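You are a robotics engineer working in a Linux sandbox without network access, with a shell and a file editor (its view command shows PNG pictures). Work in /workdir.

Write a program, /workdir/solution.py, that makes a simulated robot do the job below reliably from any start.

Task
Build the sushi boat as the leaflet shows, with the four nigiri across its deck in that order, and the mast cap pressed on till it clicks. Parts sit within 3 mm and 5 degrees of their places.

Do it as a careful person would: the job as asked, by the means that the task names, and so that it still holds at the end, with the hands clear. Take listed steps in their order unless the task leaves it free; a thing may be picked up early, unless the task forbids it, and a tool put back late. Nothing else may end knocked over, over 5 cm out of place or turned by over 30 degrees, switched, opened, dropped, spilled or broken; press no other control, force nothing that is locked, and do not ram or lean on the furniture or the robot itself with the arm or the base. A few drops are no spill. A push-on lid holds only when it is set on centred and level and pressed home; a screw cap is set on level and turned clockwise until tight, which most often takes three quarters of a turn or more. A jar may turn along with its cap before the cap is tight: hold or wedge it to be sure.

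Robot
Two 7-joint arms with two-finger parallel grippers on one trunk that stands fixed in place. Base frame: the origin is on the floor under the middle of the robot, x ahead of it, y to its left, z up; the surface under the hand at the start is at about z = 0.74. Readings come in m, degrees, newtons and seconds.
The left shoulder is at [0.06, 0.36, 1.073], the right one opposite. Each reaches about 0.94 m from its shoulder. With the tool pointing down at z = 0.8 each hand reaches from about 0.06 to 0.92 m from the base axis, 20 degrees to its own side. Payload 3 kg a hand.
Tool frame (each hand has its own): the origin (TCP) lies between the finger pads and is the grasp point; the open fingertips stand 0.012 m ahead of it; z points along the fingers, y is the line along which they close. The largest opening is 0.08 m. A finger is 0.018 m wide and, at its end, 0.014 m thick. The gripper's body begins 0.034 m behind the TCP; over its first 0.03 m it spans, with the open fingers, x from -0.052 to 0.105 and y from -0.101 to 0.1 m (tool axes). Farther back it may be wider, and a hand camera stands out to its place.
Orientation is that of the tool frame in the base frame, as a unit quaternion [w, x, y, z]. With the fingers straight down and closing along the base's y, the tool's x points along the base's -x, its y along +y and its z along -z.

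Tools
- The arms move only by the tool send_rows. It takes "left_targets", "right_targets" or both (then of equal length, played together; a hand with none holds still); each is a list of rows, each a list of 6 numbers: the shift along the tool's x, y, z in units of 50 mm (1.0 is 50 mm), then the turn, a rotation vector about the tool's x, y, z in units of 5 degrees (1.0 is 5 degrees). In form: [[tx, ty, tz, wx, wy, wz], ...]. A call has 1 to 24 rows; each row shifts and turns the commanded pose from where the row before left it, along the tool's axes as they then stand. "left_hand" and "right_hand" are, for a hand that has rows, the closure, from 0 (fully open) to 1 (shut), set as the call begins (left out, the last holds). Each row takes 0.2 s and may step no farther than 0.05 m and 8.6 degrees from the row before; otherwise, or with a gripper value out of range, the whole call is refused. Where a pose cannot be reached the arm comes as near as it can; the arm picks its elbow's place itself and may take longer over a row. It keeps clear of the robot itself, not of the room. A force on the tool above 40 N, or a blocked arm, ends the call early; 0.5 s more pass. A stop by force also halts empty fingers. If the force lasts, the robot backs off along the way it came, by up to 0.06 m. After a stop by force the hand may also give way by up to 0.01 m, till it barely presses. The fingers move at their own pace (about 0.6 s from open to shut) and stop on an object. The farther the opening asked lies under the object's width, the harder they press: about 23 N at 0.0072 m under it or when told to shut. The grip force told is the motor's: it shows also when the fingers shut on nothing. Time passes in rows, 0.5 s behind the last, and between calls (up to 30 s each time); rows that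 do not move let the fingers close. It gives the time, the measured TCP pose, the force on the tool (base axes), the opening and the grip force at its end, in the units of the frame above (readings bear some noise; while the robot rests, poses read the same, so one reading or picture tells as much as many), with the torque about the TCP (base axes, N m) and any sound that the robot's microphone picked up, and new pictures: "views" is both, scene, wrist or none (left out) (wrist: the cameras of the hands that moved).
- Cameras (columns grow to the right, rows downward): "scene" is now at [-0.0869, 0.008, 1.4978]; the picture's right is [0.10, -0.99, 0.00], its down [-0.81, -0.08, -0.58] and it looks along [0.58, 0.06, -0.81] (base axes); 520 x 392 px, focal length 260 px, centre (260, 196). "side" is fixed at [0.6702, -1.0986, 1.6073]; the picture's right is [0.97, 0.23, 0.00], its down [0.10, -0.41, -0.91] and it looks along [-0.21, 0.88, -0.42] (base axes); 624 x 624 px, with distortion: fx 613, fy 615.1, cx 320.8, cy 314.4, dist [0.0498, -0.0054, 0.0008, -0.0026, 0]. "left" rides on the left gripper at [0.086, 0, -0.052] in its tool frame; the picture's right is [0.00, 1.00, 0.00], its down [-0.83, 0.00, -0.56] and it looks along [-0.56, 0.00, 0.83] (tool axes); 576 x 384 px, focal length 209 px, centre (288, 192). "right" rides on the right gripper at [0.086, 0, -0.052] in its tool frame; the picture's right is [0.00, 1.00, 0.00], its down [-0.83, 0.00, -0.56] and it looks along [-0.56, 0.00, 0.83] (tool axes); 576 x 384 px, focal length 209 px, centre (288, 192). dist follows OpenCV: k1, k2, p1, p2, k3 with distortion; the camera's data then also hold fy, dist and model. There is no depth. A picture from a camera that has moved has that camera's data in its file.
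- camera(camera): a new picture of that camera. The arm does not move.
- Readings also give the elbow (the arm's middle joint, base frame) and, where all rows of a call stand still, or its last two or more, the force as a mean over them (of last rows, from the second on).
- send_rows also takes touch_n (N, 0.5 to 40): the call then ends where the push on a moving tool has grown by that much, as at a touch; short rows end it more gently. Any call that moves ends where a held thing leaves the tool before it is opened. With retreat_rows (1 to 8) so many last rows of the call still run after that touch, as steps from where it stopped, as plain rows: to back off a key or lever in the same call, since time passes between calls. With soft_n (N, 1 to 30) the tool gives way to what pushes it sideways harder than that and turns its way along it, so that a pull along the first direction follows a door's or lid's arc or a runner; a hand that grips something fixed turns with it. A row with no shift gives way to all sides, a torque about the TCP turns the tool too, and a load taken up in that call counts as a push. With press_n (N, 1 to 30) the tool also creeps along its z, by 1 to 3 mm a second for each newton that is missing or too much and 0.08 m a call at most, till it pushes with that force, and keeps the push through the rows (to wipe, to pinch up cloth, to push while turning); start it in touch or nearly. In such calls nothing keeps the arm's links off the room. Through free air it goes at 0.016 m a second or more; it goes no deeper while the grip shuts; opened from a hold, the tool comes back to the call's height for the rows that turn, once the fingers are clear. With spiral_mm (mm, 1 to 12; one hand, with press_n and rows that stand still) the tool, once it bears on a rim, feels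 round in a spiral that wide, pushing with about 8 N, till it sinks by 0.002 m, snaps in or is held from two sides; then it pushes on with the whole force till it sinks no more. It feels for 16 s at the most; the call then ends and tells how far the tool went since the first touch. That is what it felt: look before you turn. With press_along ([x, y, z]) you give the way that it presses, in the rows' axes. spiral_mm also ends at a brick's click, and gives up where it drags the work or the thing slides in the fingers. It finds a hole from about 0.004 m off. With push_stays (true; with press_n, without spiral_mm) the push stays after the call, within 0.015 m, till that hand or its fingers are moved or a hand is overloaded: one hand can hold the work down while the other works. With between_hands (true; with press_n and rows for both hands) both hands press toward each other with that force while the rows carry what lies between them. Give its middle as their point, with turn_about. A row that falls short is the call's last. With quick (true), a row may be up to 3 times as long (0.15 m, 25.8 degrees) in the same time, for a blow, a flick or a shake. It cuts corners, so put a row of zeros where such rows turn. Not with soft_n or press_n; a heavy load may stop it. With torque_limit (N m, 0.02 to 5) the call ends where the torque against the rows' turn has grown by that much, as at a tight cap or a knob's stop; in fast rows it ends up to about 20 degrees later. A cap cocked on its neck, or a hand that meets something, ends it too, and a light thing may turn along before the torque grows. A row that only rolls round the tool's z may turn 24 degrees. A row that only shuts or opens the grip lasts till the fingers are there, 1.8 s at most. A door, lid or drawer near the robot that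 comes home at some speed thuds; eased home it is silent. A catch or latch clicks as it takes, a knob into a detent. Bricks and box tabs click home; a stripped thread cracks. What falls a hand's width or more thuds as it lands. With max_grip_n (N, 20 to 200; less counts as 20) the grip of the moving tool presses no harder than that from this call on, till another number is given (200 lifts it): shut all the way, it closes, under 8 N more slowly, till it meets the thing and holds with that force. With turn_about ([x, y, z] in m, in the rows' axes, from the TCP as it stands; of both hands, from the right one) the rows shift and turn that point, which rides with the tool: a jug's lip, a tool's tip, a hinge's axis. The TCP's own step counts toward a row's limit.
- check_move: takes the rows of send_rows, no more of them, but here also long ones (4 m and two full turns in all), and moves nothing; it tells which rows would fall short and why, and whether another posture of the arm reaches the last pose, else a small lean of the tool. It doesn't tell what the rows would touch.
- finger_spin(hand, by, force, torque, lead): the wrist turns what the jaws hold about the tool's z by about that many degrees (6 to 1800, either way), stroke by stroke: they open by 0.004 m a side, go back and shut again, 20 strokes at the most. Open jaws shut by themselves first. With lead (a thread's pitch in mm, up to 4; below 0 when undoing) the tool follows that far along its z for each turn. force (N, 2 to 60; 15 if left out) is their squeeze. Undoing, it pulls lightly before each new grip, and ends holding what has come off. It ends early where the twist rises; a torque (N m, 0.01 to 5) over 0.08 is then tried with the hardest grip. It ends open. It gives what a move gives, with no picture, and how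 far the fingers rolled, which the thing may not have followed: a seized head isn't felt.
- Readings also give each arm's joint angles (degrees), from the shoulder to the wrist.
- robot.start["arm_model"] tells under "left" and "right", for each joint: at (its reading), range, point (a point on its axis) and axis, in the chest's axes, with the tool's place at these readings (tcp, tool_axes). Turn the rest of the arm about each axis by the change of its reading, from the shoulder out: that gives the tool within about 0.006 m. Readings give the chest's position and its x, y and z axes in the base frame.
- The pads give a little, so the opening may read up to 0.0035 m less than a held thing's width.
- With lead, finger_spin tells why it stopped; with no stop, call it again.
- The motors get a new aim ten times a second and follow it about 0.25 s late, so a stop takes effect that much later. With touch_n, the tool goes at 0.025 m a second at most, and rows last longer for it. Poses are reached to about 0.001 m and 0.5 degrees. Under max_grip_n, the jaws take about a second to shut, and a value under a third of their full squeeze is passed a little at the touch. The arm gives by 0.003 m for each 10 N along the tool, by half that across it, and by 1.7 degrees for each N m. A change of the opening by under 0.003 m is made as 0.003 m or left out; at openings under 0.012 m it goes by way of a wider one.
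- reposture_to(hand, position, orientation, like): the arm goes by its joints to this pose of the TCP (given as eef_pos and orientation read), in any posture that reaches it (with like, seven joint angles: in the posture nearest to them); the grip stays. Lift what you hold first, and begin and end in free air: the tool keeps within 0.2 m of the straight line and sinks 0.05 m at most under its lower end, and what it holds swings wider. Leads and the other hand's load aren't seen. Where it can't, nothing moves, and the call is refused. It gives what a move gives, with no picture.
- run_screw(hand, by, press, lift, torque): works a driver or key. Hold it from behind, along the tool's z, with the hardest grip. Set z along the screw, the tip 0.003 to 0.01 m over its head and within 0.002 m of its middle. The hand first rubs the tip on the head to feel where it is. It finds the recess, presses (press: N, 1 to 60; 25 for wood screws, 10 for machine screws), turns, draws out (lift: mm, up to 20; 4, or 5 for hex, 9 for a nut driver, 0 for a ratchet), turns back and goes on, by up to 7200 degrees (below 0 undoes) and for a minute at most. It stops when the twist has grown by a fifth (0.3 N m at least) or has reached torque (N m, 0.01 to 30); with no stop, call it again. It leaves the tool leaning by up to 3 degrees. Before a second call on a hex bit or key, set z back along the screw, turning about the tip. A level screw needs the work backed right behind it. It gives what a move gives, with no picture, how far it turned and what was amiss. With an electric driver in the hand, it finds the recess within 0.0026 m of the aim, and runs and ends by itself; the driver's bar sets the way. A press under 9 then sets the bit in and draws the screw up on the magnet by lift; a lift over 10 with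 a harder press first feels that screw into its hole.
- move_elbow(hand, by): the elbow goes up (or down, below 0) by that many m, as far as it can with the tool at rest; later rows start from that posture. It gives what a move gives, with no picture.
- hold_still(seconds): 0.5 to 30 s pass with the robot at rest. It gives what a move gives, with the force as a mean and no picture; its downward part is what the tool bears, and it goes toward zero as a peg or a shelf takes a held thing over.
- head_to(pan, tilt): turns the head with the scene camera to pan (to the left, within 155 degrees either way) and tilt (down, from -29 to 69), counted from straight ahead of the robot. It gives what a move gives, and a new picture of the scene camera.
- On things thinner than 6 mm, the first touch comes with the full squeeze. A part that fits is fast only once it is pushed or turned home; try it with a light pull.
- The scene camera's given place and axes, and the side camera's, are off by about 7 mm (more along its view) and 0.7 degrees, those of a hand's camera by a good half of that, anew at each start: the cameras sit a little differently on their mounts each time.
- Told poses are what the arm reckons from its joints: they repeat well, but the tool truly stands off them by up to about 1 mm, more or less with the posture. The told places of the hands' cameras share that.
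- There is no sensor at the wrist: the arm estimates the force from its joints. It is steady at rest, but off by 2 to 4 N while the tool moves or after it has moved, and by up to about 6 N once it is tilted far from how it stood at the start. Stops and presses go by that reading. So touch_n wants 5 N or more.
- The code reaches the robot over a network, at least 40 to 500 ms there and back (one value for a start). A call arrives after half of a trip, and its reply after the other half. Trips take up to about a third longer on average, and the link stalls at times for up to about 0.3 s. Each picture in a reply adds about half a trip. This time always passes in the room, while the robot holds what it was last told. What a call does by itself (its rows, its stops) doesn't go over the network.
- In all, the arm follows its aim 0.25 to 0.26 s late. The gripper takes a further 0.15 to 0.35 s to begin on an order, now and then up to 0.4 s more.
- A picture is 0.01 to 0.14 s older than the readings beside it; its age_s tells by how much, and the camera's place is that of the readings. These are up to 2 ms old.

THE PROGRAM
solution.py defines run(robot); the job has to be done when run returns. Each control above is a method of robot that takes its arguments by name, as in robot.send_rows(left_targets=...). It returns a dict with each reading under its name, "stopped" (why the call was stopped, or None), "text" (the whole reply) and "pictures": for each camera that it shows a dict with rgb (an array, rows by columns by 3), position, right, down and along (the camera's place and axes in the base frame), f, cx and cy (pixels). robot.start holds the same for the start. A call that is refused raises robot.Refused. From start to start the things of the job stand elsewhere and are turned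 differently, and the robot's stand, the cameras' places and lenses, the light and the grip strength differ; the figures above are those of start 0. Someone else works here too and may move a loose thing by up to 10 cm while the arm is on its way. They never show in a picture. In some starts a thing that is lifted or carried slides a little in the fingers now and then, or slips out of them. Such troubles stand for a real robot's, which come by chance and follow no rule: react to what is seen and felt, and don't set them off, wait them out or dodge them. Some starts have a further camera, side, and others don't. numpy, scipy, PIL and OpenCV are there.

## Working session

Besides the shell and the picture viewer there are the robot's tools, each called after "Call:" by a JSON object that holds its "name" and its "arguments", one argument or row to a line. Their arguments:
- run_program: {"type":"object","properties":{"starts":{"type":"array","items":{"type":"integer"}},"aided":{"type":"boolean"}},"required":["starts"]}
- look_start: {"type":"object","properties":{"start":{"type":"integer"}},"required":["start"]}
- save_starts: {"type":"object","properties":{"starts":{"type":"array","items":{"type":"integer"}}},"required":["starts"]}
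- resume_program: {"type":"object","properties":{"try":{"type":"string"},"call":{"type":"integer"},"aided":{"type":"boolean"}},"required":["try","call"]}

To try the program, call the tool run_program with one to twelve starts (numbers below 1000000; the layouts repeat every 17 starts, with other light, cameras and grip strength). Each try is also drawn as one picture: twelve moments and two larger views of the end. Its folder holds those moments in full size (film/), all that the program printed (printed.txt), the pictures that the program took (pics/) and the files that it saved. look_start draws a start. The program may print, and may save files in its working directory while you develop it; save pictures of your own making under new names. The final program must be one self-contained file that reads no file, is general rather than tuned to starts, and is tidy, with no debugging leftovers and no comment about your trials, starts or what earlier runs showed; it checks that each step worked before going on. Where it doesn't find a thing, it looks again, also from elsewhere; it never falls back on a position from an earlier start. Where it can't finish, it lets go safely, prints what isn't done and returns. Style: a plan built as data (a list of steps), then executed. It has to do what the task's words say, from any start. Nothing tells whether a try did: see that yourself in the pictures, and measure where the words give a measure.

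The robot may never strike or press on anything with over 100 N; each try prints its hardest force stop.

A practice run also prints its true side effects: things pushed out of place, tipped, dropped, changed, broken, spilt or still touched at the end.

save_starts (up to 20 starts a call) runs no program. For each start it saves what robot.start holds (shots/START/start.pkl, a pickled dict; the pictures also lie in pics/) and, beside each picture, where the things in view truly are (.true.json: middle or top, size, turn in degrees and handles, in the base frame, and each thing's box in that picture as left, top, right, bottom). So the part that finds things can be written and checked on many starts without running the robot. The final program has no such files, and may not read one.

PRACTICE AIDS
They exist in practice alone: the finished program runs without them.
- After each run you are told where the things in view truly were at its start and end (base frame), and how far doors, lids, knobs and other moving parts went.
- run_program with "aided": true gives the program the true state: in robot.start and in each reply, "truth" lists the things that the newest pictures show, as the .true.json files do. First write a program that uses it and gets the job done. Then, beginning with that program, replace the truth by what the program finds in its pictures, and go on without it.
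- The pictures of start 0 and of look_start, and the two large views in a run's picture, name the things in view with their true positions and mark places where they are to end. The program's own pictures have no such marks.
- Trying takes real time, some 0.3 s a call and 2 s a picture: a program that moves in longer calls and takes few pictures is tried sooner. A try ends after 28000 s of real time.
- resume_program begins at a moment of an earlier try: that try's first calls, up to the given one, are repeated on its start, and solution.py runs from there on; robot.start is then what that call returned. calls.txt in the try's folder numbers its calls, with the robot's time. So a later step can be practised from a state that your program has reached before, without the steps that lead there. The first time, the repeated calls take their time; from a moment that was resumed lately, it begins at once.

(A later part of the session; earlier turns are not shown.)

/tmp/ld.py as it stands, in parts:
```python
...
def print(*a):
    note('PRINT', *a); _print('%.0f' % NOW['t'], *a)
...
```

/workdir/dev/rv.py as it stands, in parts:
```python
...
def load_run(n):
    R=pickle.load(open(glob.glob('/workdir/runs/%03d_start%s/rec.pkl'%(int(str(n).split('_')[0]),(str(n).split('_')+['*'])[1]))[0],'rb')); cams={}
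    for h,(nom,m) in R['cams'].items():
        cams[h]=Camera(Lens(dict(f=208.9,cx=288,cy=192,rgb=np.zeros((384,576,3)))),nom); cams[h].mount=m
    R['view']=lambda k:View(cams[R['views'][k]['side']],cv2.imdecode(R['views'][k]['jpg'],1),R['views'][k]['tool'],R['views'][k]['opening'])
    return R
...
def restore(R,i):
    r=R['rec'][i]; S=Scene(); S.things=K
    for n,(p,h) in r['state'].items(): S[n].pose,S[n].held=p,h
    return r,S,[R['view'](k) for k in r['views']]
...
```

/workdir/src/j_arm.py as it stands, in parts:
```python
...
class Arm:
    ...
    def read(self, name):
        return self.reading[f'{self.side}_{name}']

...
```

```bash
cd /workdir && export OMP_NUM_THREADS=1 OPENBLAS_NUM_THREADS=1 && egrep "DEV|PULL|HAND|touch|PARK|NOT|spot rail|APPROACH" runs/036_start16/log.txt | sed -n 5,32p | cut -c1-130; cat > /tmp/t.py <<'EOF'
exec(open('/workdir/dev/rv.py').read().split("if __name__")[0])
R=load_run('36_3'); i=[i for i,r in enumerate(R['rec']) if r['kind']=='spot' and r['name']=='railing'][1]
r,S,V=restore(R,i); print(i,[t for k in r['views'] for t in R['views'][k]['truth'] if 'railing' in t['name']][:3], r['args'])
ims=[np.ascontiguousarray((255*(v.rgb[::-1,::-1,::-1]/255.)**.8).astype('u1')) for v in V]
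cv2.imwrite('/workdir/v/d.png',np.vstack([np.hstack(ims[:2]),np.hstack(ims[2:4])]))
EOF
python /tmp/t.py
```

```text
 200.3  #25 spot railing 3 views ratio1.01 sup0.87 moved1 err[0.4 0.6 0.4] yaw0.4 tilt0/0
 221.2 DEV DROP railing 0.04
 250.6  #27 spot railing 3 views ratio1.05 sup0.65 moved164 err[0.6 -0.2 0.3] yaw0.4 tilt90/90
 285.6  #28 spot railing 4 views ratio1.11 sup0.54 moved1 err[-0.6 0.3 0.1] yaw0.3 tilt90/90
 285.6 PULL OUT railing call 142
 308.9   touch [0.3 0.8 6.2] F [0.1 -0.6 2.0] [-0.6 -0.8 1.6]
 337.4  #29 spot railing 4 views ratio1.05 sup0.54 moved91 err[0.4 -0.2 0.4] yaw0.5 tilt90/90
 366.8  #30 spot railing 3 views ratio1.11 sup0.66 moved1 err[-0.9 0.2 0.1] yaw0.3 tilt90/90
 366.8 PULL OUT railing call 176
 388.8   touch [0.6 0.5 6.7] F [0.8 0.2 -0.1] [1.0 0.8 0.3]
 426.2  #31 spot railing 4 views ratio1.07 sup0.73 moved91 err[0.9 -0.7 0.2] yaw0.4 tilt90/90
 454.6  #32 spot railing 3 views ratio1.08 sup0.64 moved1 err[-0.4 -0.4 0.4] yaw0.5 tilt90/90
 454.6 PULL OUT railing call 210
 476.5   touch [0.5 0.8 6.0] F [0.4 0.5 -0.7] [0.4 -0.1 -1.0]
 505.0  #33 spot railing 4 views ratio1.06 sup0.56 moved92 err[1.1 -0.7 0.1] yaw0.5 tilt90/90
 541.0  #34 spot railing 4 views ratio0.90 sup0.43 moved33 err[6.0 3.1 32.4] yaw-0.3 tilt0/90
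 541.0 PULL OUT railing call 247
 577.1  #35 spot railing 3 views ratio1.12 sup0.58 moved42 err[-0.2 -0.3 0.2] yaw0.3 tilt90/90
 604.9  #36 spot railing 4 views ratio1.12 sup0.52 moved0 err[-0.2 -0.2 0.2] yaw0.3 tilt90/90
 604.9 PULL OUT railing call 274
 627.4   touch [-0.1 0.8 6.4] F [0.4 1.1 0.2] [0.0 0.7 0.5]
 664.1  #37 spot railing 4 views ratio1.05 sup0.77 moved91 err[0.0 -0.7 0.3] yaw0.4 tilt90/90
 699.1  #38 spot railing 4 views ratio1.06 sup0.61 moved2 err[-1.5 -0.5 0.3] yaw0.3 tilt90/90
 699.1 PULL OUT railing call 311
 721.4   touch [0.3 0.5 6.3] F [-0.1 0.8 -0.8] [0.0 2.3 1.1]
 758.8  #39 spot railing 4 views ratio1.07 sup0.61 moved91 err[0.3 0.1 0.5] yaw0.3 tilt90/90
 793.2  #40 spot railing 4 views ratio1.09 sup0.63 moved2 err[-0.5 0.6 2.8] yaw0.3 tilt70/90
 793.2 PULL OUT railing call 348
25 [{'name': 'boat railing', 'centre': [0.334, -0.179, 0.752], 'size': [0.174, 0.012, 0.025], 'yaw': -95.0, 'tilt': 0, 'foot_top_z': [0.74, 0.765]}, {'name': 'boat railing', 'centre': [0.443, -0.124, 0.752], 'size': [0.174, 0.012, 0.025], 'yaw': -102.0, 'tilt': 0, 'foot_top_z': [0.74, 0.765]}, {'name': 'boat railing', 'centre': [0.334, -0.179, 0.752], 'size': [0.174, 0.012, 0.025], 'yaw': -95.0, 'tilt': 0, 'foot_top_z': [0.74, 0.765]}] ((0, 12, 52), array([ 0.44, -0.12,  0.75]), 0.14)Traceback (most recent call last):
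  File "/tmp/t.py", line 5, in <module>
    cv2.imwrite('/workdir/v/d.png',np.vstack([np.hstack(ims[:2]),np.hstack(ims[2:4])]))
                                   ~~~~~~~~~^^^^^^^^^^^^^^^^^^^^^^^^^^^^^^^^^^^^^^^^^^
    return _nx.concatenate(arrs, 0, dtype=dtype, casting=casting)
           ~~~~~~~~~~~~~~~^^^^^^^^^^^^^^^^^^^^^^^^^^^^^^^^^^^^^^^
ValueError: all the input array dimensions except for the concatenation axis must match exactly, but along dimension 1, the array at index 0 has size 1152 and the array at index 1 has size 576
```

View /workdir/v/d.png

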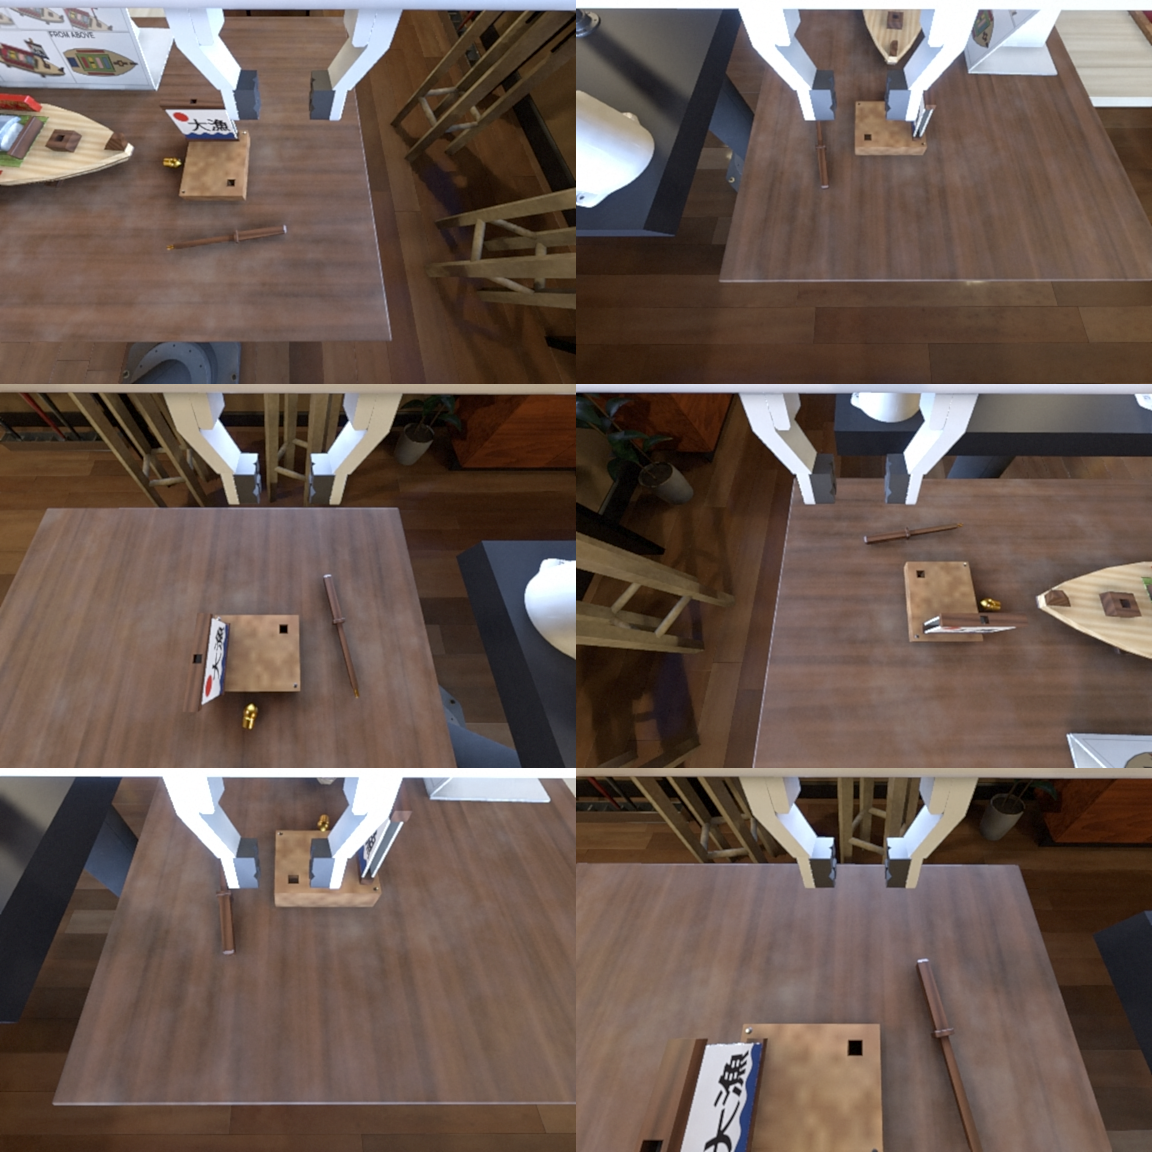

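```bash
cd /workdir && export OMP_NUM_THREADS=1 OPENBLAS_NUM_THREADS=1 && egrep "DEV|PULL|HAND|touch|PARK|NOT|spot rail|APPROACH" runs/036_start3/log.txt | sed -n 5,10p | cut -c1-130; cat > /tmp/t.py <<'EOF'
exec(open('/workdir/dev/rv.py').read().split("if __name__")[0])
R=load_run('36_3'); i=27
r,S,V=restore(R,i); print(i,[t for k in r['views'] for t in R['views'][k]['truth'] if 'railing' in t['name']][:2], r['args'])
ims=[np.ascontiguousarray((255*(v.rgb[::-1,::-1,::-1]/255.)**.8).astype('u1')) for v in V]; ims+=[ims[0]*0]*3
cv2.imwrite('/workdir/v/d.png',np.vstack([np.hstack(ims[:2]),np.hstack(ims[2:4])]))
EOF
python /tmp/t.py
```

```text
 208.9  #25 spot railing 3 views ratio0.87 sup0.96 moved1 err[-0.2 -0.7 -0.5] yaw0.5 tilt0/0
 237.6 DEV DROP railing 0.04
 278.8  #27 spot railing 4 views NOT FOUND
 319.5  #28 spot railing 4 views NOT FOUND
 414.8  #29 spot railing 16 views NOT FOUND
 414.8 APPROACH railing right cost0.0 w12 open30 lean0 [0.0 0.0 22.0] call 174
27 [] ((0, 12, 52), array([0.46, 0.18, 0.81]), 0.2)
```

View /workdir/v/d.png

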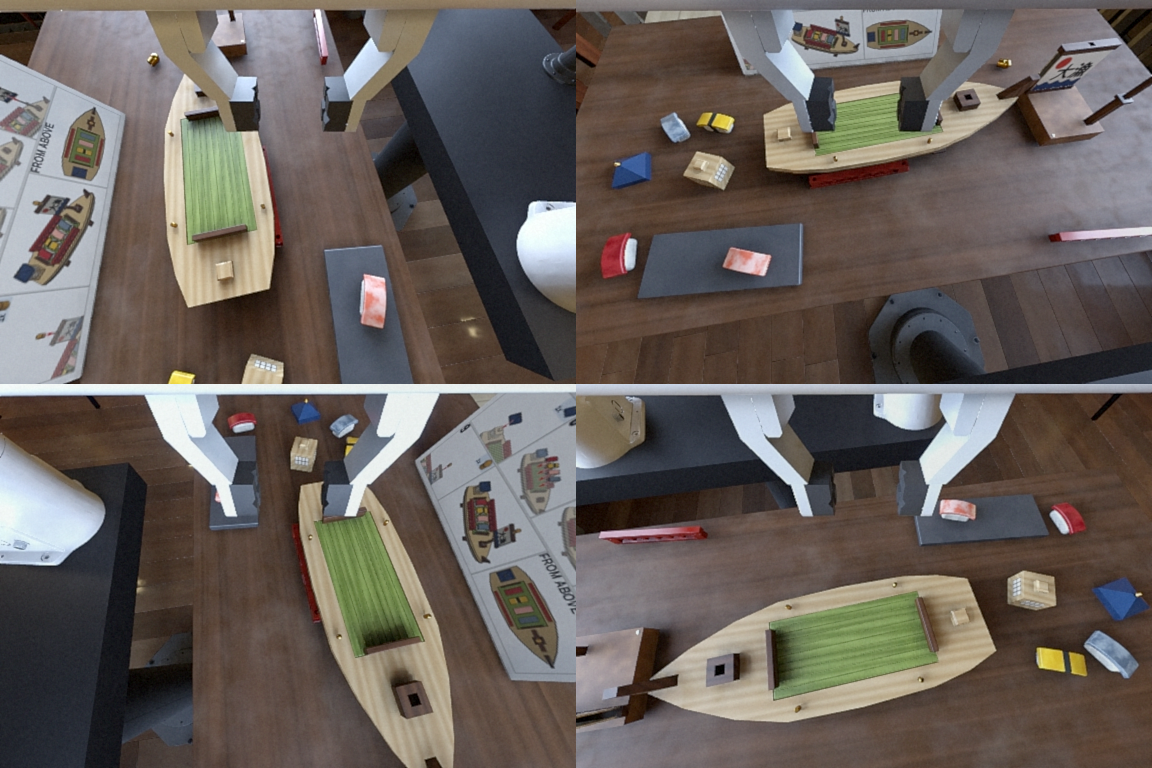

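```bash
cd /workdir && ls src dev keep && wc -l src/* && cat dev/build.sh dev/drop.py
```

```text
dev:
all6.sh
all8.sh
build.sh
cal.py
drop.py
e1.py
e2.py
e3.py
e4.py
e5.py
e6.py
e7.py
e8.py
e9.py
edit.py
hull_fit.pkl
lib.py
log.py
m_hull.py
m_mast.py
m_nig.py
m_parts.py
maps.py
meas.py
mont.py
ms.py
ms2.py
ms3.py
ms4.py
ortho.py
p1.py
p2.py
pal.py
probe1.py
probe2.py
q1.py
q10.py
q2.py
q3.py
q4.py
q5.py
q6.py
q7.py
q8.py
q9.py
r1.py
rm.py
rv.py
rz.py
sharp.py
sheet.py
shp.py
sl.py
src_old
sum.sh
sv.py
t1.py
t2.py
t3.py
t4.py
t5.py
t6.py
t7.py
t8.py
t9.py
top.py
truthfit.py
ts.py
x1.py
xlib.py
xlib2.py
z.py

keep:
dev_022.py
dev_027.py
dev_028.py
dev_029.py
dev_030.py
dev_034.py
dev_035.py
dev_036.py
dev_last.py
src_028
src_030

src:
a_base.py
b_shape.py
c_edges.py
c_hues.py
d_chain.py
e_parts.py
f_view.py
g_fit.py
h_find.py
j_arm.py
k_kit.py
l_scene.py
m_plan.py
n_job.py
   101 src/a_base.py
   173 src/b_shape.py
    71 src/c_edges.py
    46 src/c_hues.py
    85 src/d_chain.py
   112 src/e_parts.py
   114 src/f_view.py
   148 src/g_fit.py
   200 src/h_find.py
   233 src/j_arm.py
    96 src/k_kit.py
    62 src/l_scene.py
   168 src/m_plan.py
   482 src/n_job.py
  2091 total
cd /workdir; cat src/*.py $1 > solution.py; python -c "import ast;ast.parse(open('solution.py').read())"; wc -l solution.py


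# ---- practice drops (development only)
DROPS = {'railing': ('x', 45, 0.02, 1), 'tuna': ('y', 110, 0.05, 0), 'prawn': ('y', 100, 0.08, 0), 'mast': ('y', 25, 0.004, 0)}
_grasp = Builder.grasp
def _drop(b, thing, hold, depth):
    _grasp(b, thing, hold, depth)
    if thing.name not in DROPS:
        return
    axis, angle, height, near = DROPS.pop(thing.name); arm = hold.arm; obs = b.scene.obstacles(); hull = b.scene['hull'].pose
    spots = b.scene.free_spots(thing, arm.aim[:3, 3])[:3]; yaws = range(0, 360, 45)
    if near:
        half = {'railing': 0.028, 'cabin': 0.036, 'roof': 0.036, 'cap': 0.02}.get(thing.name, 0.03)
        spots = sorted((apply(hull, (x, s * (0.076 + half), 0))[:2] for s in (1, -1) for x in (0, 0.04, -0.04)), key=lambda p: p[0])
        yaws = np.arctan2(hull[1, 0], hull[0, 0]) / DEG + np.array([0, 180])
    for spot in spots:
        for h in (0, 0.02, 0.04, 0.06, 0.09, 0.12):
            for yaw, sign in itertools.product(yaws, (1, -1)):
                p = turn('z', yaw) @ turn(axis, sign * angle); p = shift(*(np.r_[spot, 0] - apply(p, thing.shape.middle))) @ p
                if thing.name == 'cap': p = shift(*spot) @ turn('z', yaw) @ turn('y', tilt_of(hold.pose))
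                p = raised(p, TABLE + height + h - thing.shape.lowest(p)); tool = p @ inverse(thing.pose)
                if arm.clearance(tool, obs, 0.08) > 0.01 and arm.can_reach(tool, obs):
                    b.go(arm, tool); note('DEV DROP', thing.name, h); arm.set_fingers(FULLY_OPEN); arm.send([STILL] * 5)
                    raise Setback('practice drop of ' + thing.name)
    note('DEV no drop', thing.name)
Builder.grasp = _drop
```

```bash
cd /workdir && cat src/n_job.py
```

```text
# ---------------------------------------------------------------- doing the job

SURVEY = [(0.48, 0.33, 0), (0.53, 0.42, -90), (0.62, 0.33, 180), (0.56, 0.02, 180), (0.55, 0.02, 0), (0.53, 0.25, 90)]
ANY_LEVEL = (0, 12, HULL_TOP)
FIRST_FOUND = ('slate', 'deck', *RAILINGS, 'roof', 'cabin')
FEELERS = [(0, 0), (0, 0)] + [(1.3 * np.cos(angle), 1.3 * np.sin(angle)) for angle in np.arange(5) * 144 * DEG]


@dataclass
class Step:
    action: Callable
    part: str = 'parts'
    seat: tuple = (0, 0, 0)  # mm, in the frame of the base
    depth: float = 0         # mm that the part slides in or on
    push: float = 6          # N
    base: str = 'hull'

    def __str__(self):
        return f'{self.action.__name__} {self.part}'.replace('_', ' ')


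class Builder:
    def __init__(self, robot):
        self.robot, self.scene = robot, Scene()
        self.arms = [Arm(robot, side) for side in ('left', 'right')]

    def goal(self, step):
        return self.scene[step.base].pose @ shift(*np.multiply(step.seat, MM))

    # ---- moving and looking

    def travel(self, arm, goal):
        others = [other.body() for other in self.arms if other is not arm and not other.at_home]
        arm.travel(goal, np.vstack([self.scene.obstacles(), *others]))

    def withdraw(self, arm):
        if not arm.at_home:
            self.travel(arm, arm.home)

    def go(self, arm, goal):
        for other in self.arms:
            if other is not arm:
                self.withdraw(other)
        self.travel(arm, goal)

    def look_near(self, arm, tool, height):
        """Pictures from both sides, and then from this height (m) above a pose of the tool."""
        aside, above = tool[:3, 1], raised(tool, height)
        back, views = unit(np.cross(aside, UP)), []
        level = max(0, -tool[:3, 2] @ back) ** 2
        for side in (1, -1):
            offsets = ((50 + 35 * level) * back + 35 * side * aside + (20 - 45 * level) * UP,
                       90 * level * back + 45 * side * aside + 30 * UP)
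            poses = (shift(*offset * MM) @ above for offset in offsets)
            pose = next((pose for pose in poses if arm.can_reach(pose, self.scene.obstacles())), None)
            if pose is not None:
                self.go(arm, pose)
                views.append(arm.take_picture())
        self.go(arm, above)
        return views + [arm.take_picture()]

    def look_over(self, arm, stations, distance=0.36):
        """Pictures from high up; a station is a place on the table and a bearing to look along."""
        views = []
        for x, y, bearing in stations:
            pose = arm.camera.viewpoint(np.array([x, y, TABLE]), distance, bearing, 70)
            if arm.can_reach(pose, self.scene.obstacles()):
                self.go(arm, pose)
                views.append(arm.take_picture())
        return views

    def look_everywhere(self, arms, distance=0.36):
        return [view for arm in arms for view in self.look_over(
            arm, [(x, arm.outward * y, arm.outward * bearing) for x, y, bearing in SURVEY], distance)]

    def spot(self, thing, views, lifts=(0, 12), near=UP, radius=np.inf):
        """Looks for a thing in these pictures, and tells whether it is there."""
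        model, others = self.scene.as_built(thing)
        lifts = lifts if thing.rests or len(lifts) == 1 else [0]
        pose = find(model, views, others, lifts, near, radius) if views else None
        if pose is not None:
            self.scene.relocate(thing, pose)
        return pose is not None

    def locate(self, thing, views, near=UP, radius=np.inf):
        """Like spot, for a thing that has been seen before and may since have come to lie anywhere."""
        if thing.stands and self.refit(thing, UPRIGHT, views) and self.shows(thing, *views):
            return True
        return self.spot(thing, views, ANY_LEVEL, near, radius)

    def search(self, thing, arm, near):
        """Finds a thing that isn't where it was thought to be: round that place first, then everywhere."""
        thing.allow_falls()
        stations = [(*near[:2], bearing) for bearing in RANDOM.uniform(-45, 45) + np.array([-90, 0, 90, 180])]
        views = self.look_over(arm, stations)
        if self.locate(thing, views, near, 0.2) or self.locate(thing, self.look_over(arm, stations, 0.24), near, 0.2):
            return
        if not self.locate(thing, views + self.look_everywhere([arm] if arm.load else self.arms)):
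            raise Setback(f'cannot find the {thing.name}')

    def survey(self, step):
        """Finds everything, and from the same pictures how the cameras sit on the hands."""
        scene, views = self.scene, [arm.take_picture() for arm in self.arms]

        def must_spot(name, lifts=(0, 12)):
            for distance in (0.42, 0.33, None):
                if self.spot(scene[name], views, lifts):
                    return
                if distance:
                    views.extend(self.look_everywhere(self.arms, distance))
            raise Setback(f'cannot find the {name}')

        def calibrate(names, reaches):
            for name in names:
                scene[name].pose = levelled(scene[name])
            adjust({scene[name]: FLAT for name in names}, views, scene.known(), reaches, [arm.camera for arm in self.arms])

        views += self.look_everywhere(self.arms)
        must_spot('hull')
        calibrate(['hull'], (14, 12, 12, 10, 10, 8, 8, 6, 6, 4, 4, 3, 3, 2))
        for name in ('leaflet', *FIRST_FOUND):
            must_spot(name)
        calibrate(['hull', *FIRST_FOUND], (8, 8, 6, 6, 5, 5, 4, 4, 3, 3, 2, 2, 1.5, 1.5))
        for name in NIGIRI:
            must_spot(name)
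        must_spot('sail', [SAIL_ON_STAND[2, 3] / MM])
        stands = [scene['stand'].at(pose @ inverse(SAIL_ON_STAND)) for pose in scene['sail'].pose @ scene['sail'].spins]
        scene['stand'].pose = max(stands, key=lambda stand: fit(stand, LEVEL, views, scene.known())).pose
        scene['mast'].pose, scene['sail'].pose = scene['stand'].pose @ [MAST_IN_STAND, SAIL_ON_STAND]
        must_spot('cap')
        scene.mark_ground()

    def refit(self, thing, slack, views):
        """Corrects the pose of a thing if these pictures show it near there, and tells whether they do."""
        trial = thing.at(thing.pose)
        shown = track(trial, slack, views, self.scene.known()) > thing.sharpness
        if shown:
            self.scene.relocate(thing, trial.pose)
        return shown

    def refit_base(self, arm, step, views):
        """Corrects the pose of the hull, where it is in view, and of the part that the step builds on."""
        scene, hull = self.scene, self.scene['hull']
        scene.relocate(hull, levelled(hull))
        in_view = sum(len(view.edges_of(hull, scene.known())) for view in views) > 60
        shown = not in_view or self.refit(hull, LEVEL, views)
        if not shown or (step.base != 'hull' and not self.refit(scene[step.base], IN_SOCKET, views)):
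            self.search(hull, arm, hull.middle)
            raise Setback(f'the {step.base} was not where it had been')

    def refit_load(self, arm, view):
        """Follows what the arm holds if it has slid in the fingers."""
        if not arm.feels():
            raise Setback(f'the {arm.load.name} slipped out')
        downs = -np.array([arm.pose[2, :3], arm.taken.tool[2, :3]])
        arm.load.pose = pose_in_hand(arm.load, view, self.scene.known(), downs[:1 if downs[0] @ downs[1] > 0.97 else 2])

    # ---- taking and leaving

    def shows(self, thing, *views):
        return shows(thing, views, self.scene.known(thing))

    def gone(self, thing, view):
        """Whether the picture shows the place of a thing without it."""
        in_view, unhidden = (len(view.edges_of(thing, others)) for others in ([], self.scene.known()))
        return unhidden > in_view / 2 and not self.shows(thing, view)

    def approach(self, thing, hold):
        """Goes above a thing and looks again. Gives the hold as it is now, or None if that one won't do any more."""
        arm, before = hold.arm, thing.middle
        arm.set_fingers(FULLY_OPEN)
        views = self.look_near(arm, hold.tool, 0.05)
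        if not self.locate(thing, views, before, 0.14) or self.gone(thing, views[-1]):
            self.search(thing, arm, before)
            return None
        again = holds(thing, thing.pose, [hold.grip], [arm], self.scene.obstacles(thing), ROOMS_TO_KEEP)
        return next((new for new in again if np.less(apart(new.tool, hold.tool), (0.02, 20)).all()), None)

    def close_on(self, thing, hold):
        """Brings the open fingers the last of the way to a hold, and shuts them."""
        arm, width = hold.arm, hold.grip.width
        if not arm.move(hold.tool, 0.004, touch=6) and apart(arm.pose, hold.tool)[0] > 2 * MM:
            raise Setback(f'a finger met something at the {thing.name}')
        if thing.soft:
            arm.squeeze_gently(width, hold.opening)
        else:
            arm.set_fingers(0)
        if not (arm.feels() and 0.5 * width < arm.opening < width + 5 * MM):
            arm.set_fingers(hold.opening)
            raise Setback(f'missed the {thing.name}')
        arm.load, arm.taken, thing.held = thing, hold, True
        thing.pose = shift(*(inverse(arm.pose) @ hold.tool)[:3, 3] * [1, 0, 1]) @ inverse(hold.grip.pose)

    def grasp(self, thing, hold, depth):
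        """Takes hold of a thing and lifts it clear of the depth (mm) that it is sunk in or on something."""
        arm = hold.arm
        arm.set_fingers(hold.opening)
        top = apply(thing.pose, thing.shape.corners)[:, 2].max()
        arm.settle(raised(hold.tool, np.clip(top + 0.017 - hold.tool[2, 3], 0.02, 0.04)))
        if self.gone(thing, arm.take_picture()):
            raise Setback(f'the {thing.name} is no longer there')
        self.close_on(thing, hold)
        adjust({thing: JUST_GRIPPED}, [arm.take_picture()], self.scene.known())
        arm.move(raised(arm.aim, (depth + 25) * MM), 0.005)
        self.refit_load(arm, arm.take_picture())

    def pull_out(self, thing):
        """Draws a thing out into the open with the shut fingers on its top."""
        tip, pull = way_out(self.scene, thing, self.arms)
        arm = tip.arm
        arm.set_fingers(0)
        self.go(arm, raised(tip.tool, 0.025))
        arm.move(raised(tip.tool, -(1.5 if thing.soft else 6) * MM), 0.002, touch=10)
        arm.move(pull @ arm.aim, 0.004)
        thing.pose = pull @ thing.pose
        arm.move(raised(arm.aim, 0.04), 0.01)
        self.search(thing, arm, thing.middle)

    def hand_over(self, giver):
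        """Holds the load out, and has the other hand take it."""
        thing, hold, views = giver.load, giver.leave.onward, []
        taker, stand_off = hold.arm, shift(z=-0.09)
        self.go(giver, giver.leave.pose @ inverse(thing.pose))
        self.refit_load(giver, giver.take_picture())
        offered = replace(thing, pose=giver.pose @ thing.pose @ hold.pose, held=False)
        taker.set_fingers(hold.opening)
        self.travel(taker, offered.pose @ hold.grip.pose @ stand_off)
        try:
            for distance in (0.06, 0.03):
                taker.move(offered.pose @ hold.grip.pose @ shift(z=-distance))
                views.append(taker.take_picture())
            track(offered, FREE, views, self.scene.known(thing))
            self.close_on(thing, replace(hold, pose=offered.pose))
            giver.load = None
            taker.taken = taker.leave = replace(hold, pose=giver.taken.pose, parking=not thing.hangs)
        finally:
            empty = hold if giver.load else giver.taken
            empty.arm.set_fingers(empty.opening)
            empty.arm.move(empty.arm.aim @ stand_off, 0.01)
            self.withdraw(empty.arm)
        fit(thing, BETWEEN_PADS, [taker.take_picture()], self.scene.known())

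    def lower(self, arm, pose, depth=0, push=6):
        """Sets the load down at a pose, the last mm of depth in or on its seat, or else lifts it off again."""
        thing = arm.load
        home = pose @ inverse(thing.pose)
        arm.settle(raised(home, (depth + 4) * MM))
        for force in (push, 2 * push)[:1 if thing.name == 'cap' else 2]:
            arm.move(raised(home, 0 if thing.soft else -(4 + 0.6 * force) * MM), 0.002, touch=force)
            if not depth:
                return True
            self.refit_load(arm, arm.take_picture())
            proud = (arm.pose @ thing.pose - pose)[2, 3] / MM
            if -4 < proud < 2:
                return True
            if not 0 < proud < depth - 2:
                break
        arm.move(raised(arm.aim, (depth + 10 - proud) * MM), 0.005, rest=0)
        return False

    def release(self, arm, opening):
        """Opens the fingers where they are, and rises till they are clear."""
        thing, arm.load = arm.load, None
        thing.pose, thing.held = arm.pose @ thing.pose, False
        arm.set_fingers(opening)
        arm.move(raised(arm.aim, 0.045), 0.01)

    def held_holds(self, arm, pose):
        """The ways to bring what the arm holds, as it now sits in the fingers, to a pose."""
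        grip = Grip(inverse(arm.load.pose), arm.opening + 1.5 * MM)
        return holds(arm.load, pose, [grip], [arm], self.scene.obstacles(), ROOMS_TO_LEAVE)

    def park(self, arm):
        """Sets what the arm holds down on an open part of the table, or else where it came from."""
        thing, scene = arm.load, self.scene
        found = self.held_holds(arm, arm.leave.pose) if arm.leave.parking else []
        rests = () if thing.at(arm.taken.pose).stands else thing.rests
        for rest, spot in itertools.product(rests, scene.free_spots(thing, arm.aim[:3, 3])):
            found = found or [replace(hold, cost=hold.cost + extra) for pose in scene.parking_poses(thing, rest, spot)
                              for leaning, extra in tipped(thing, pose) for hold in self.held_holds(arm, leaning)]
        hold = min(found, key=cost_of, default=arm.taken)
        depth = STAND_DEPTH * thing.at(hold.pose).stands
        self.go(arm, raised(hold.pose, (depth + 25) * MM) @ inverse(thing.pose))
        self.refit_load(arm, arm.take_picture())
        if not self.lower(arm, hold.pose, depth):
            raise Setback(f'cannot put the {thing.name} back')
        self.release(arm, hold.opening + 6 * MM)
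        thing.pose = hold.pose if depth else levelled(thing)

    def line_up(self, arm, step, spin):
        """Brings the held part, turned by spin, just over its seat, and corrects both poses on the way down."""
        thing = arm.load

        def hovering(height):
            return raised(self.goal(step) @ spin, (step.depth + height) * MM) @ inverse(thing.pose)

        views = self.look_near(arm, hovering(0), 0.025)
        for height in (14, 7, None):
            self.refit_load(arm, views[-1])
            if thing.hangs:
                fit(thing, HANGING, views, self.scene.known())
            self.refit_base(arm, step, views)
            if height:
                arm.settle(hovering(height))
                views.append(arm.take_picture())

    def insert(self, arm, step):
        """Pushes the held part home. Where it meets the rim of its seat, it is tried again a little to the side."""
        thing = arm.load
        for x, y in FEELERS:
            found = self.held_holds(arm, self.goal(step))
            if not found:
                break
            spin = inverse(self.goal(step)) @ found[0].pose
            self.line_up(arm, step, spin)
            if self.lower(arm, shift(x * MM, y * MM) @ self.goal(step) @ spin, step.depth, step.push):
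                return self.release(arm, found[0].opening)
        if not (found and thing.hangs):
            self.park(arm)
        raise Setback(f'the {thing.name} did not go home')

    def in_place(self, step, arm, views):
        """Whether the pictures show the part on its seat; if they don't, it counts as loose again."""
        scene, thing = self.scene, self.scene[step.part]
        self.refit_base(arm, step, views)
        before, goal = thing.pose, self.goal(step)
        thing.pose = goal
        shown = self.refit(thing, UPRIGHT if thing.soft else SEATED, views) and self.shows(thing, *views)
        error = (thing.middle - apply(goal, thing.shape.middle)) / MM
        angle = min(apart(thing.pose @ spin, goal)[1] for spin in thing.spins)
        good = shown and np.linalg.norm(error[:2]) < 2.3 and -5 < error[2] < 3 and (angle < 4 or thing.folds > 4)
        scene.built = [part for part in scene.built if part is not thing] + [thing] * bool(good)
        thing.pose = goal if good else before
        return good

    def recover(self):
        """Backs off after a setback, and finds what has fallen from the fingers."""
        for arm in self.arms:
            fallen = arm.load if arm.load and not arm.feels() else None
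            if fallen:
                place = apply(arm.pose, fallen.middle)
                arm.load, fallen.held = None, False
                fallen.pose = min(arm.taken.pose, arm.leave.pose, key=lambda pose: np.linalg.norm(pose[:3, 3] - place))
                arm.set_fingers(arm.taken.opening)
            if arm.aim[2, 3] < 1.0 or fallen:
                arm.move(raised(arm.aim, 0.03), 0.01, touch=10)
            if fallen:
                self.search(fallen, arm, place)

    def persist(self, attempt, tries=14):
        """Repeats an attempt till it succeeds."""
        trouble = None
        for _ in range(tries):
            try:
                if trouble:
                    self.recover()
                trouble = None
                if attempt():
                    return
            except Setback as setback:
                trouble = setback
                print('Setback:', setback)
        raise Setback(trouble or 'too many tries')

    def pick_up(self, step, take, leave):
        """Takes hold of a part, unless a close look shows that it needs another grip or is in its place already."""
        thing, arm = self.scene[step.part], take.arm
        thing.misses[arm, take.grip] += 1
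        hold = self.approach(thing, take)
        seated = np.linalg.norm((thing.pose - self.goal(step))[:3, 3]) < 0.012
        if not (seated and self.in_place(step, arm, self.look_near(arm, arm.aim, 0))) and hold:
            arm.leave, arm.stalls = leave, 0
            self.grasp(thing, hold, step.depth if seated else STAND_DEPTH * thing.stands)
            thing.misses[arm, take.grip] -= 1

    def carry(self, step, direct=True):
        """Takes a part to its seat, or to an open place on the way. Tells whether it got where it was meant to."""
        thing = self.scene[step.part]
        if not thing.held:
            for remedy in (lambda: self.search(thing, self.arms[int(thing.middle[1] < 0)], thing.middle),
                           lambda: self.pull_out(thing), lambda: None):
                _, take, leave = choose(self.scene, thing, self.goal(step), self.arms, direct)
                if take:
                    break
                remedy()
            if take:
                self.pick_up(step, take, leave)
            if not thing.held:
                return thing in self.scene.built
        arm = next(arm for arm in self.arms if arm.load)
        arm.stalls += 1
        if arm.leave.parking or arm.stalls > 3:
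            self.park(arm)
            return not direct
        if arm.leave.onward:
            self.hand_over(arm)
            return False
        self.insert(arm, step)
        return self.in_place(step, arm, self.look_near(arm, arm.aim, 0.01))

    def shut_in(self, step):
        """The later steps whose parts would be hard to get at once this step is done."""
        scene, part = self.scene, self.scene[step.part]
        seated = apply(self.goal(step), part.shape.skin.points)
        for later in PLAN[PLAN.index(step) + 1:]:
            thing = scene.things.get(later.part)
            if later.action is step.action and not thing.hangs and cKDTree(seated).query(thing.middle)[0] < 0.2:
                now, then = (holds(thing, thing.pose, thing.grips, self.arms, obstacles, ROOMS_TO_TAKE)
                             for obstacles in (scene.obstacles(thing), np.vstack([scene.obstacles(thing, part), seated])))
                if now and (not then or then[0].cost > now[0].cost + 4):
                    yield later

    # ---- the steps

    def build_in(self, step):
        for later in self.shut_in(step):
            self.persist(lambda: self.carry(later, direct=False))
        self.persist(lambda: self.carry(step))

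    def press_home(self, step):
        """Presses on the cap's tip with the shut fingers, harder and harder, till it clicks."""
        cap = self.scene[step.part]
        on_tip = grips((0, 0, cap.shape.high[2] / MM + 12), 0)

        def attempt():
            found = holds(cap, self.goal(step), on_tip, self.arms, self.scene.obstacles(cap), ROOMS_TO_LEAVE)
            if not found:
                raise Setback('found no way to press the cap')
            arm = found[0].arm
            seat = inverse(self.goal(step)) @ found[0].tool
            if not self.in_place(step, arm, self.look_near(arm, found[0].tool, 0.025)):
                return self.build_in(step)
            arm.set_fingers(0)
            arm.settle(raised(self.goal(step) @ seat, 0.006))
            touched = not arm.move(raised(arm.aim, -0.014), 0.002, touch=6)
            for force in (12, 18, 24, 30):
                if touched and not self.clicked:
                    arm.press(force)
            arm.move(raised(self.goal(step) @ seat, 0.04), 0.01)
            return self.clicked

        self.persist(lambda: self.clicked or attempt(), tries=5)

    @property
    def clicked(self):
        return any('snap' in arm.sounds for arm in self.arms)

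    def let_go(self):
        """Sets down whatever is still held, and takes the hands away."""
        for arm in self.arms:
            with suppress(Setback):
                self.persist(lambda: not arm.load or self.park(arm), tries=4)
            with suppress(Setback):
                self.persist(lambda: self.withdraw(arm) or True, tries=4)


PLAN = [
    Step(Builder.survey),
    Step(Builder.build_in, 'deck', (0, 0, -12), depth=12, push=10),
    Step(Builder.build_in, RAILINGS[0], (0, PIN_Y, 0), depth=10, push=12),
    Step(Builder.build_in, RAILINGS[1], (0, -PIN_Y, 0), depth=10, push=12),
    Step(Builder.build_in, 'cabin', (PEG, 0, 0), depth=10, push=8),
    Step(Builder.build_in, 'roof', (PEG, 0, 38), depth=8, push=8),
    *(Step(Builder.build_in, name, (x, 0, 0)) for name, x in zip(NIGIRI, (-69, -23, 23, 69))),
    Step(Builder.build_in, 'mast', (SOCKET, 0, -12), depth=26, push=9),
    Step(Builder.build_in, 'sail', (0, 0, 80), depth=101, push=8, base='mast'),
    Step(Builder.build_in, 'cap', (0, 0, 93), depth=8, base='sail'),
    Step(Builder.press_home, 'cap', (0, 0, 93), depth=8, base='sail'),
]


def run(robot):
    builder = Builder(robot)
    for number, step in enumerate(PLAN):
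        try:
            step.action(builder, step)
        except Setback as setback:
            print(f'Stopped: {setback}. Not done:', ', '.join(map(str, PLAN[number:])))
            break
    builder.let_go()
```

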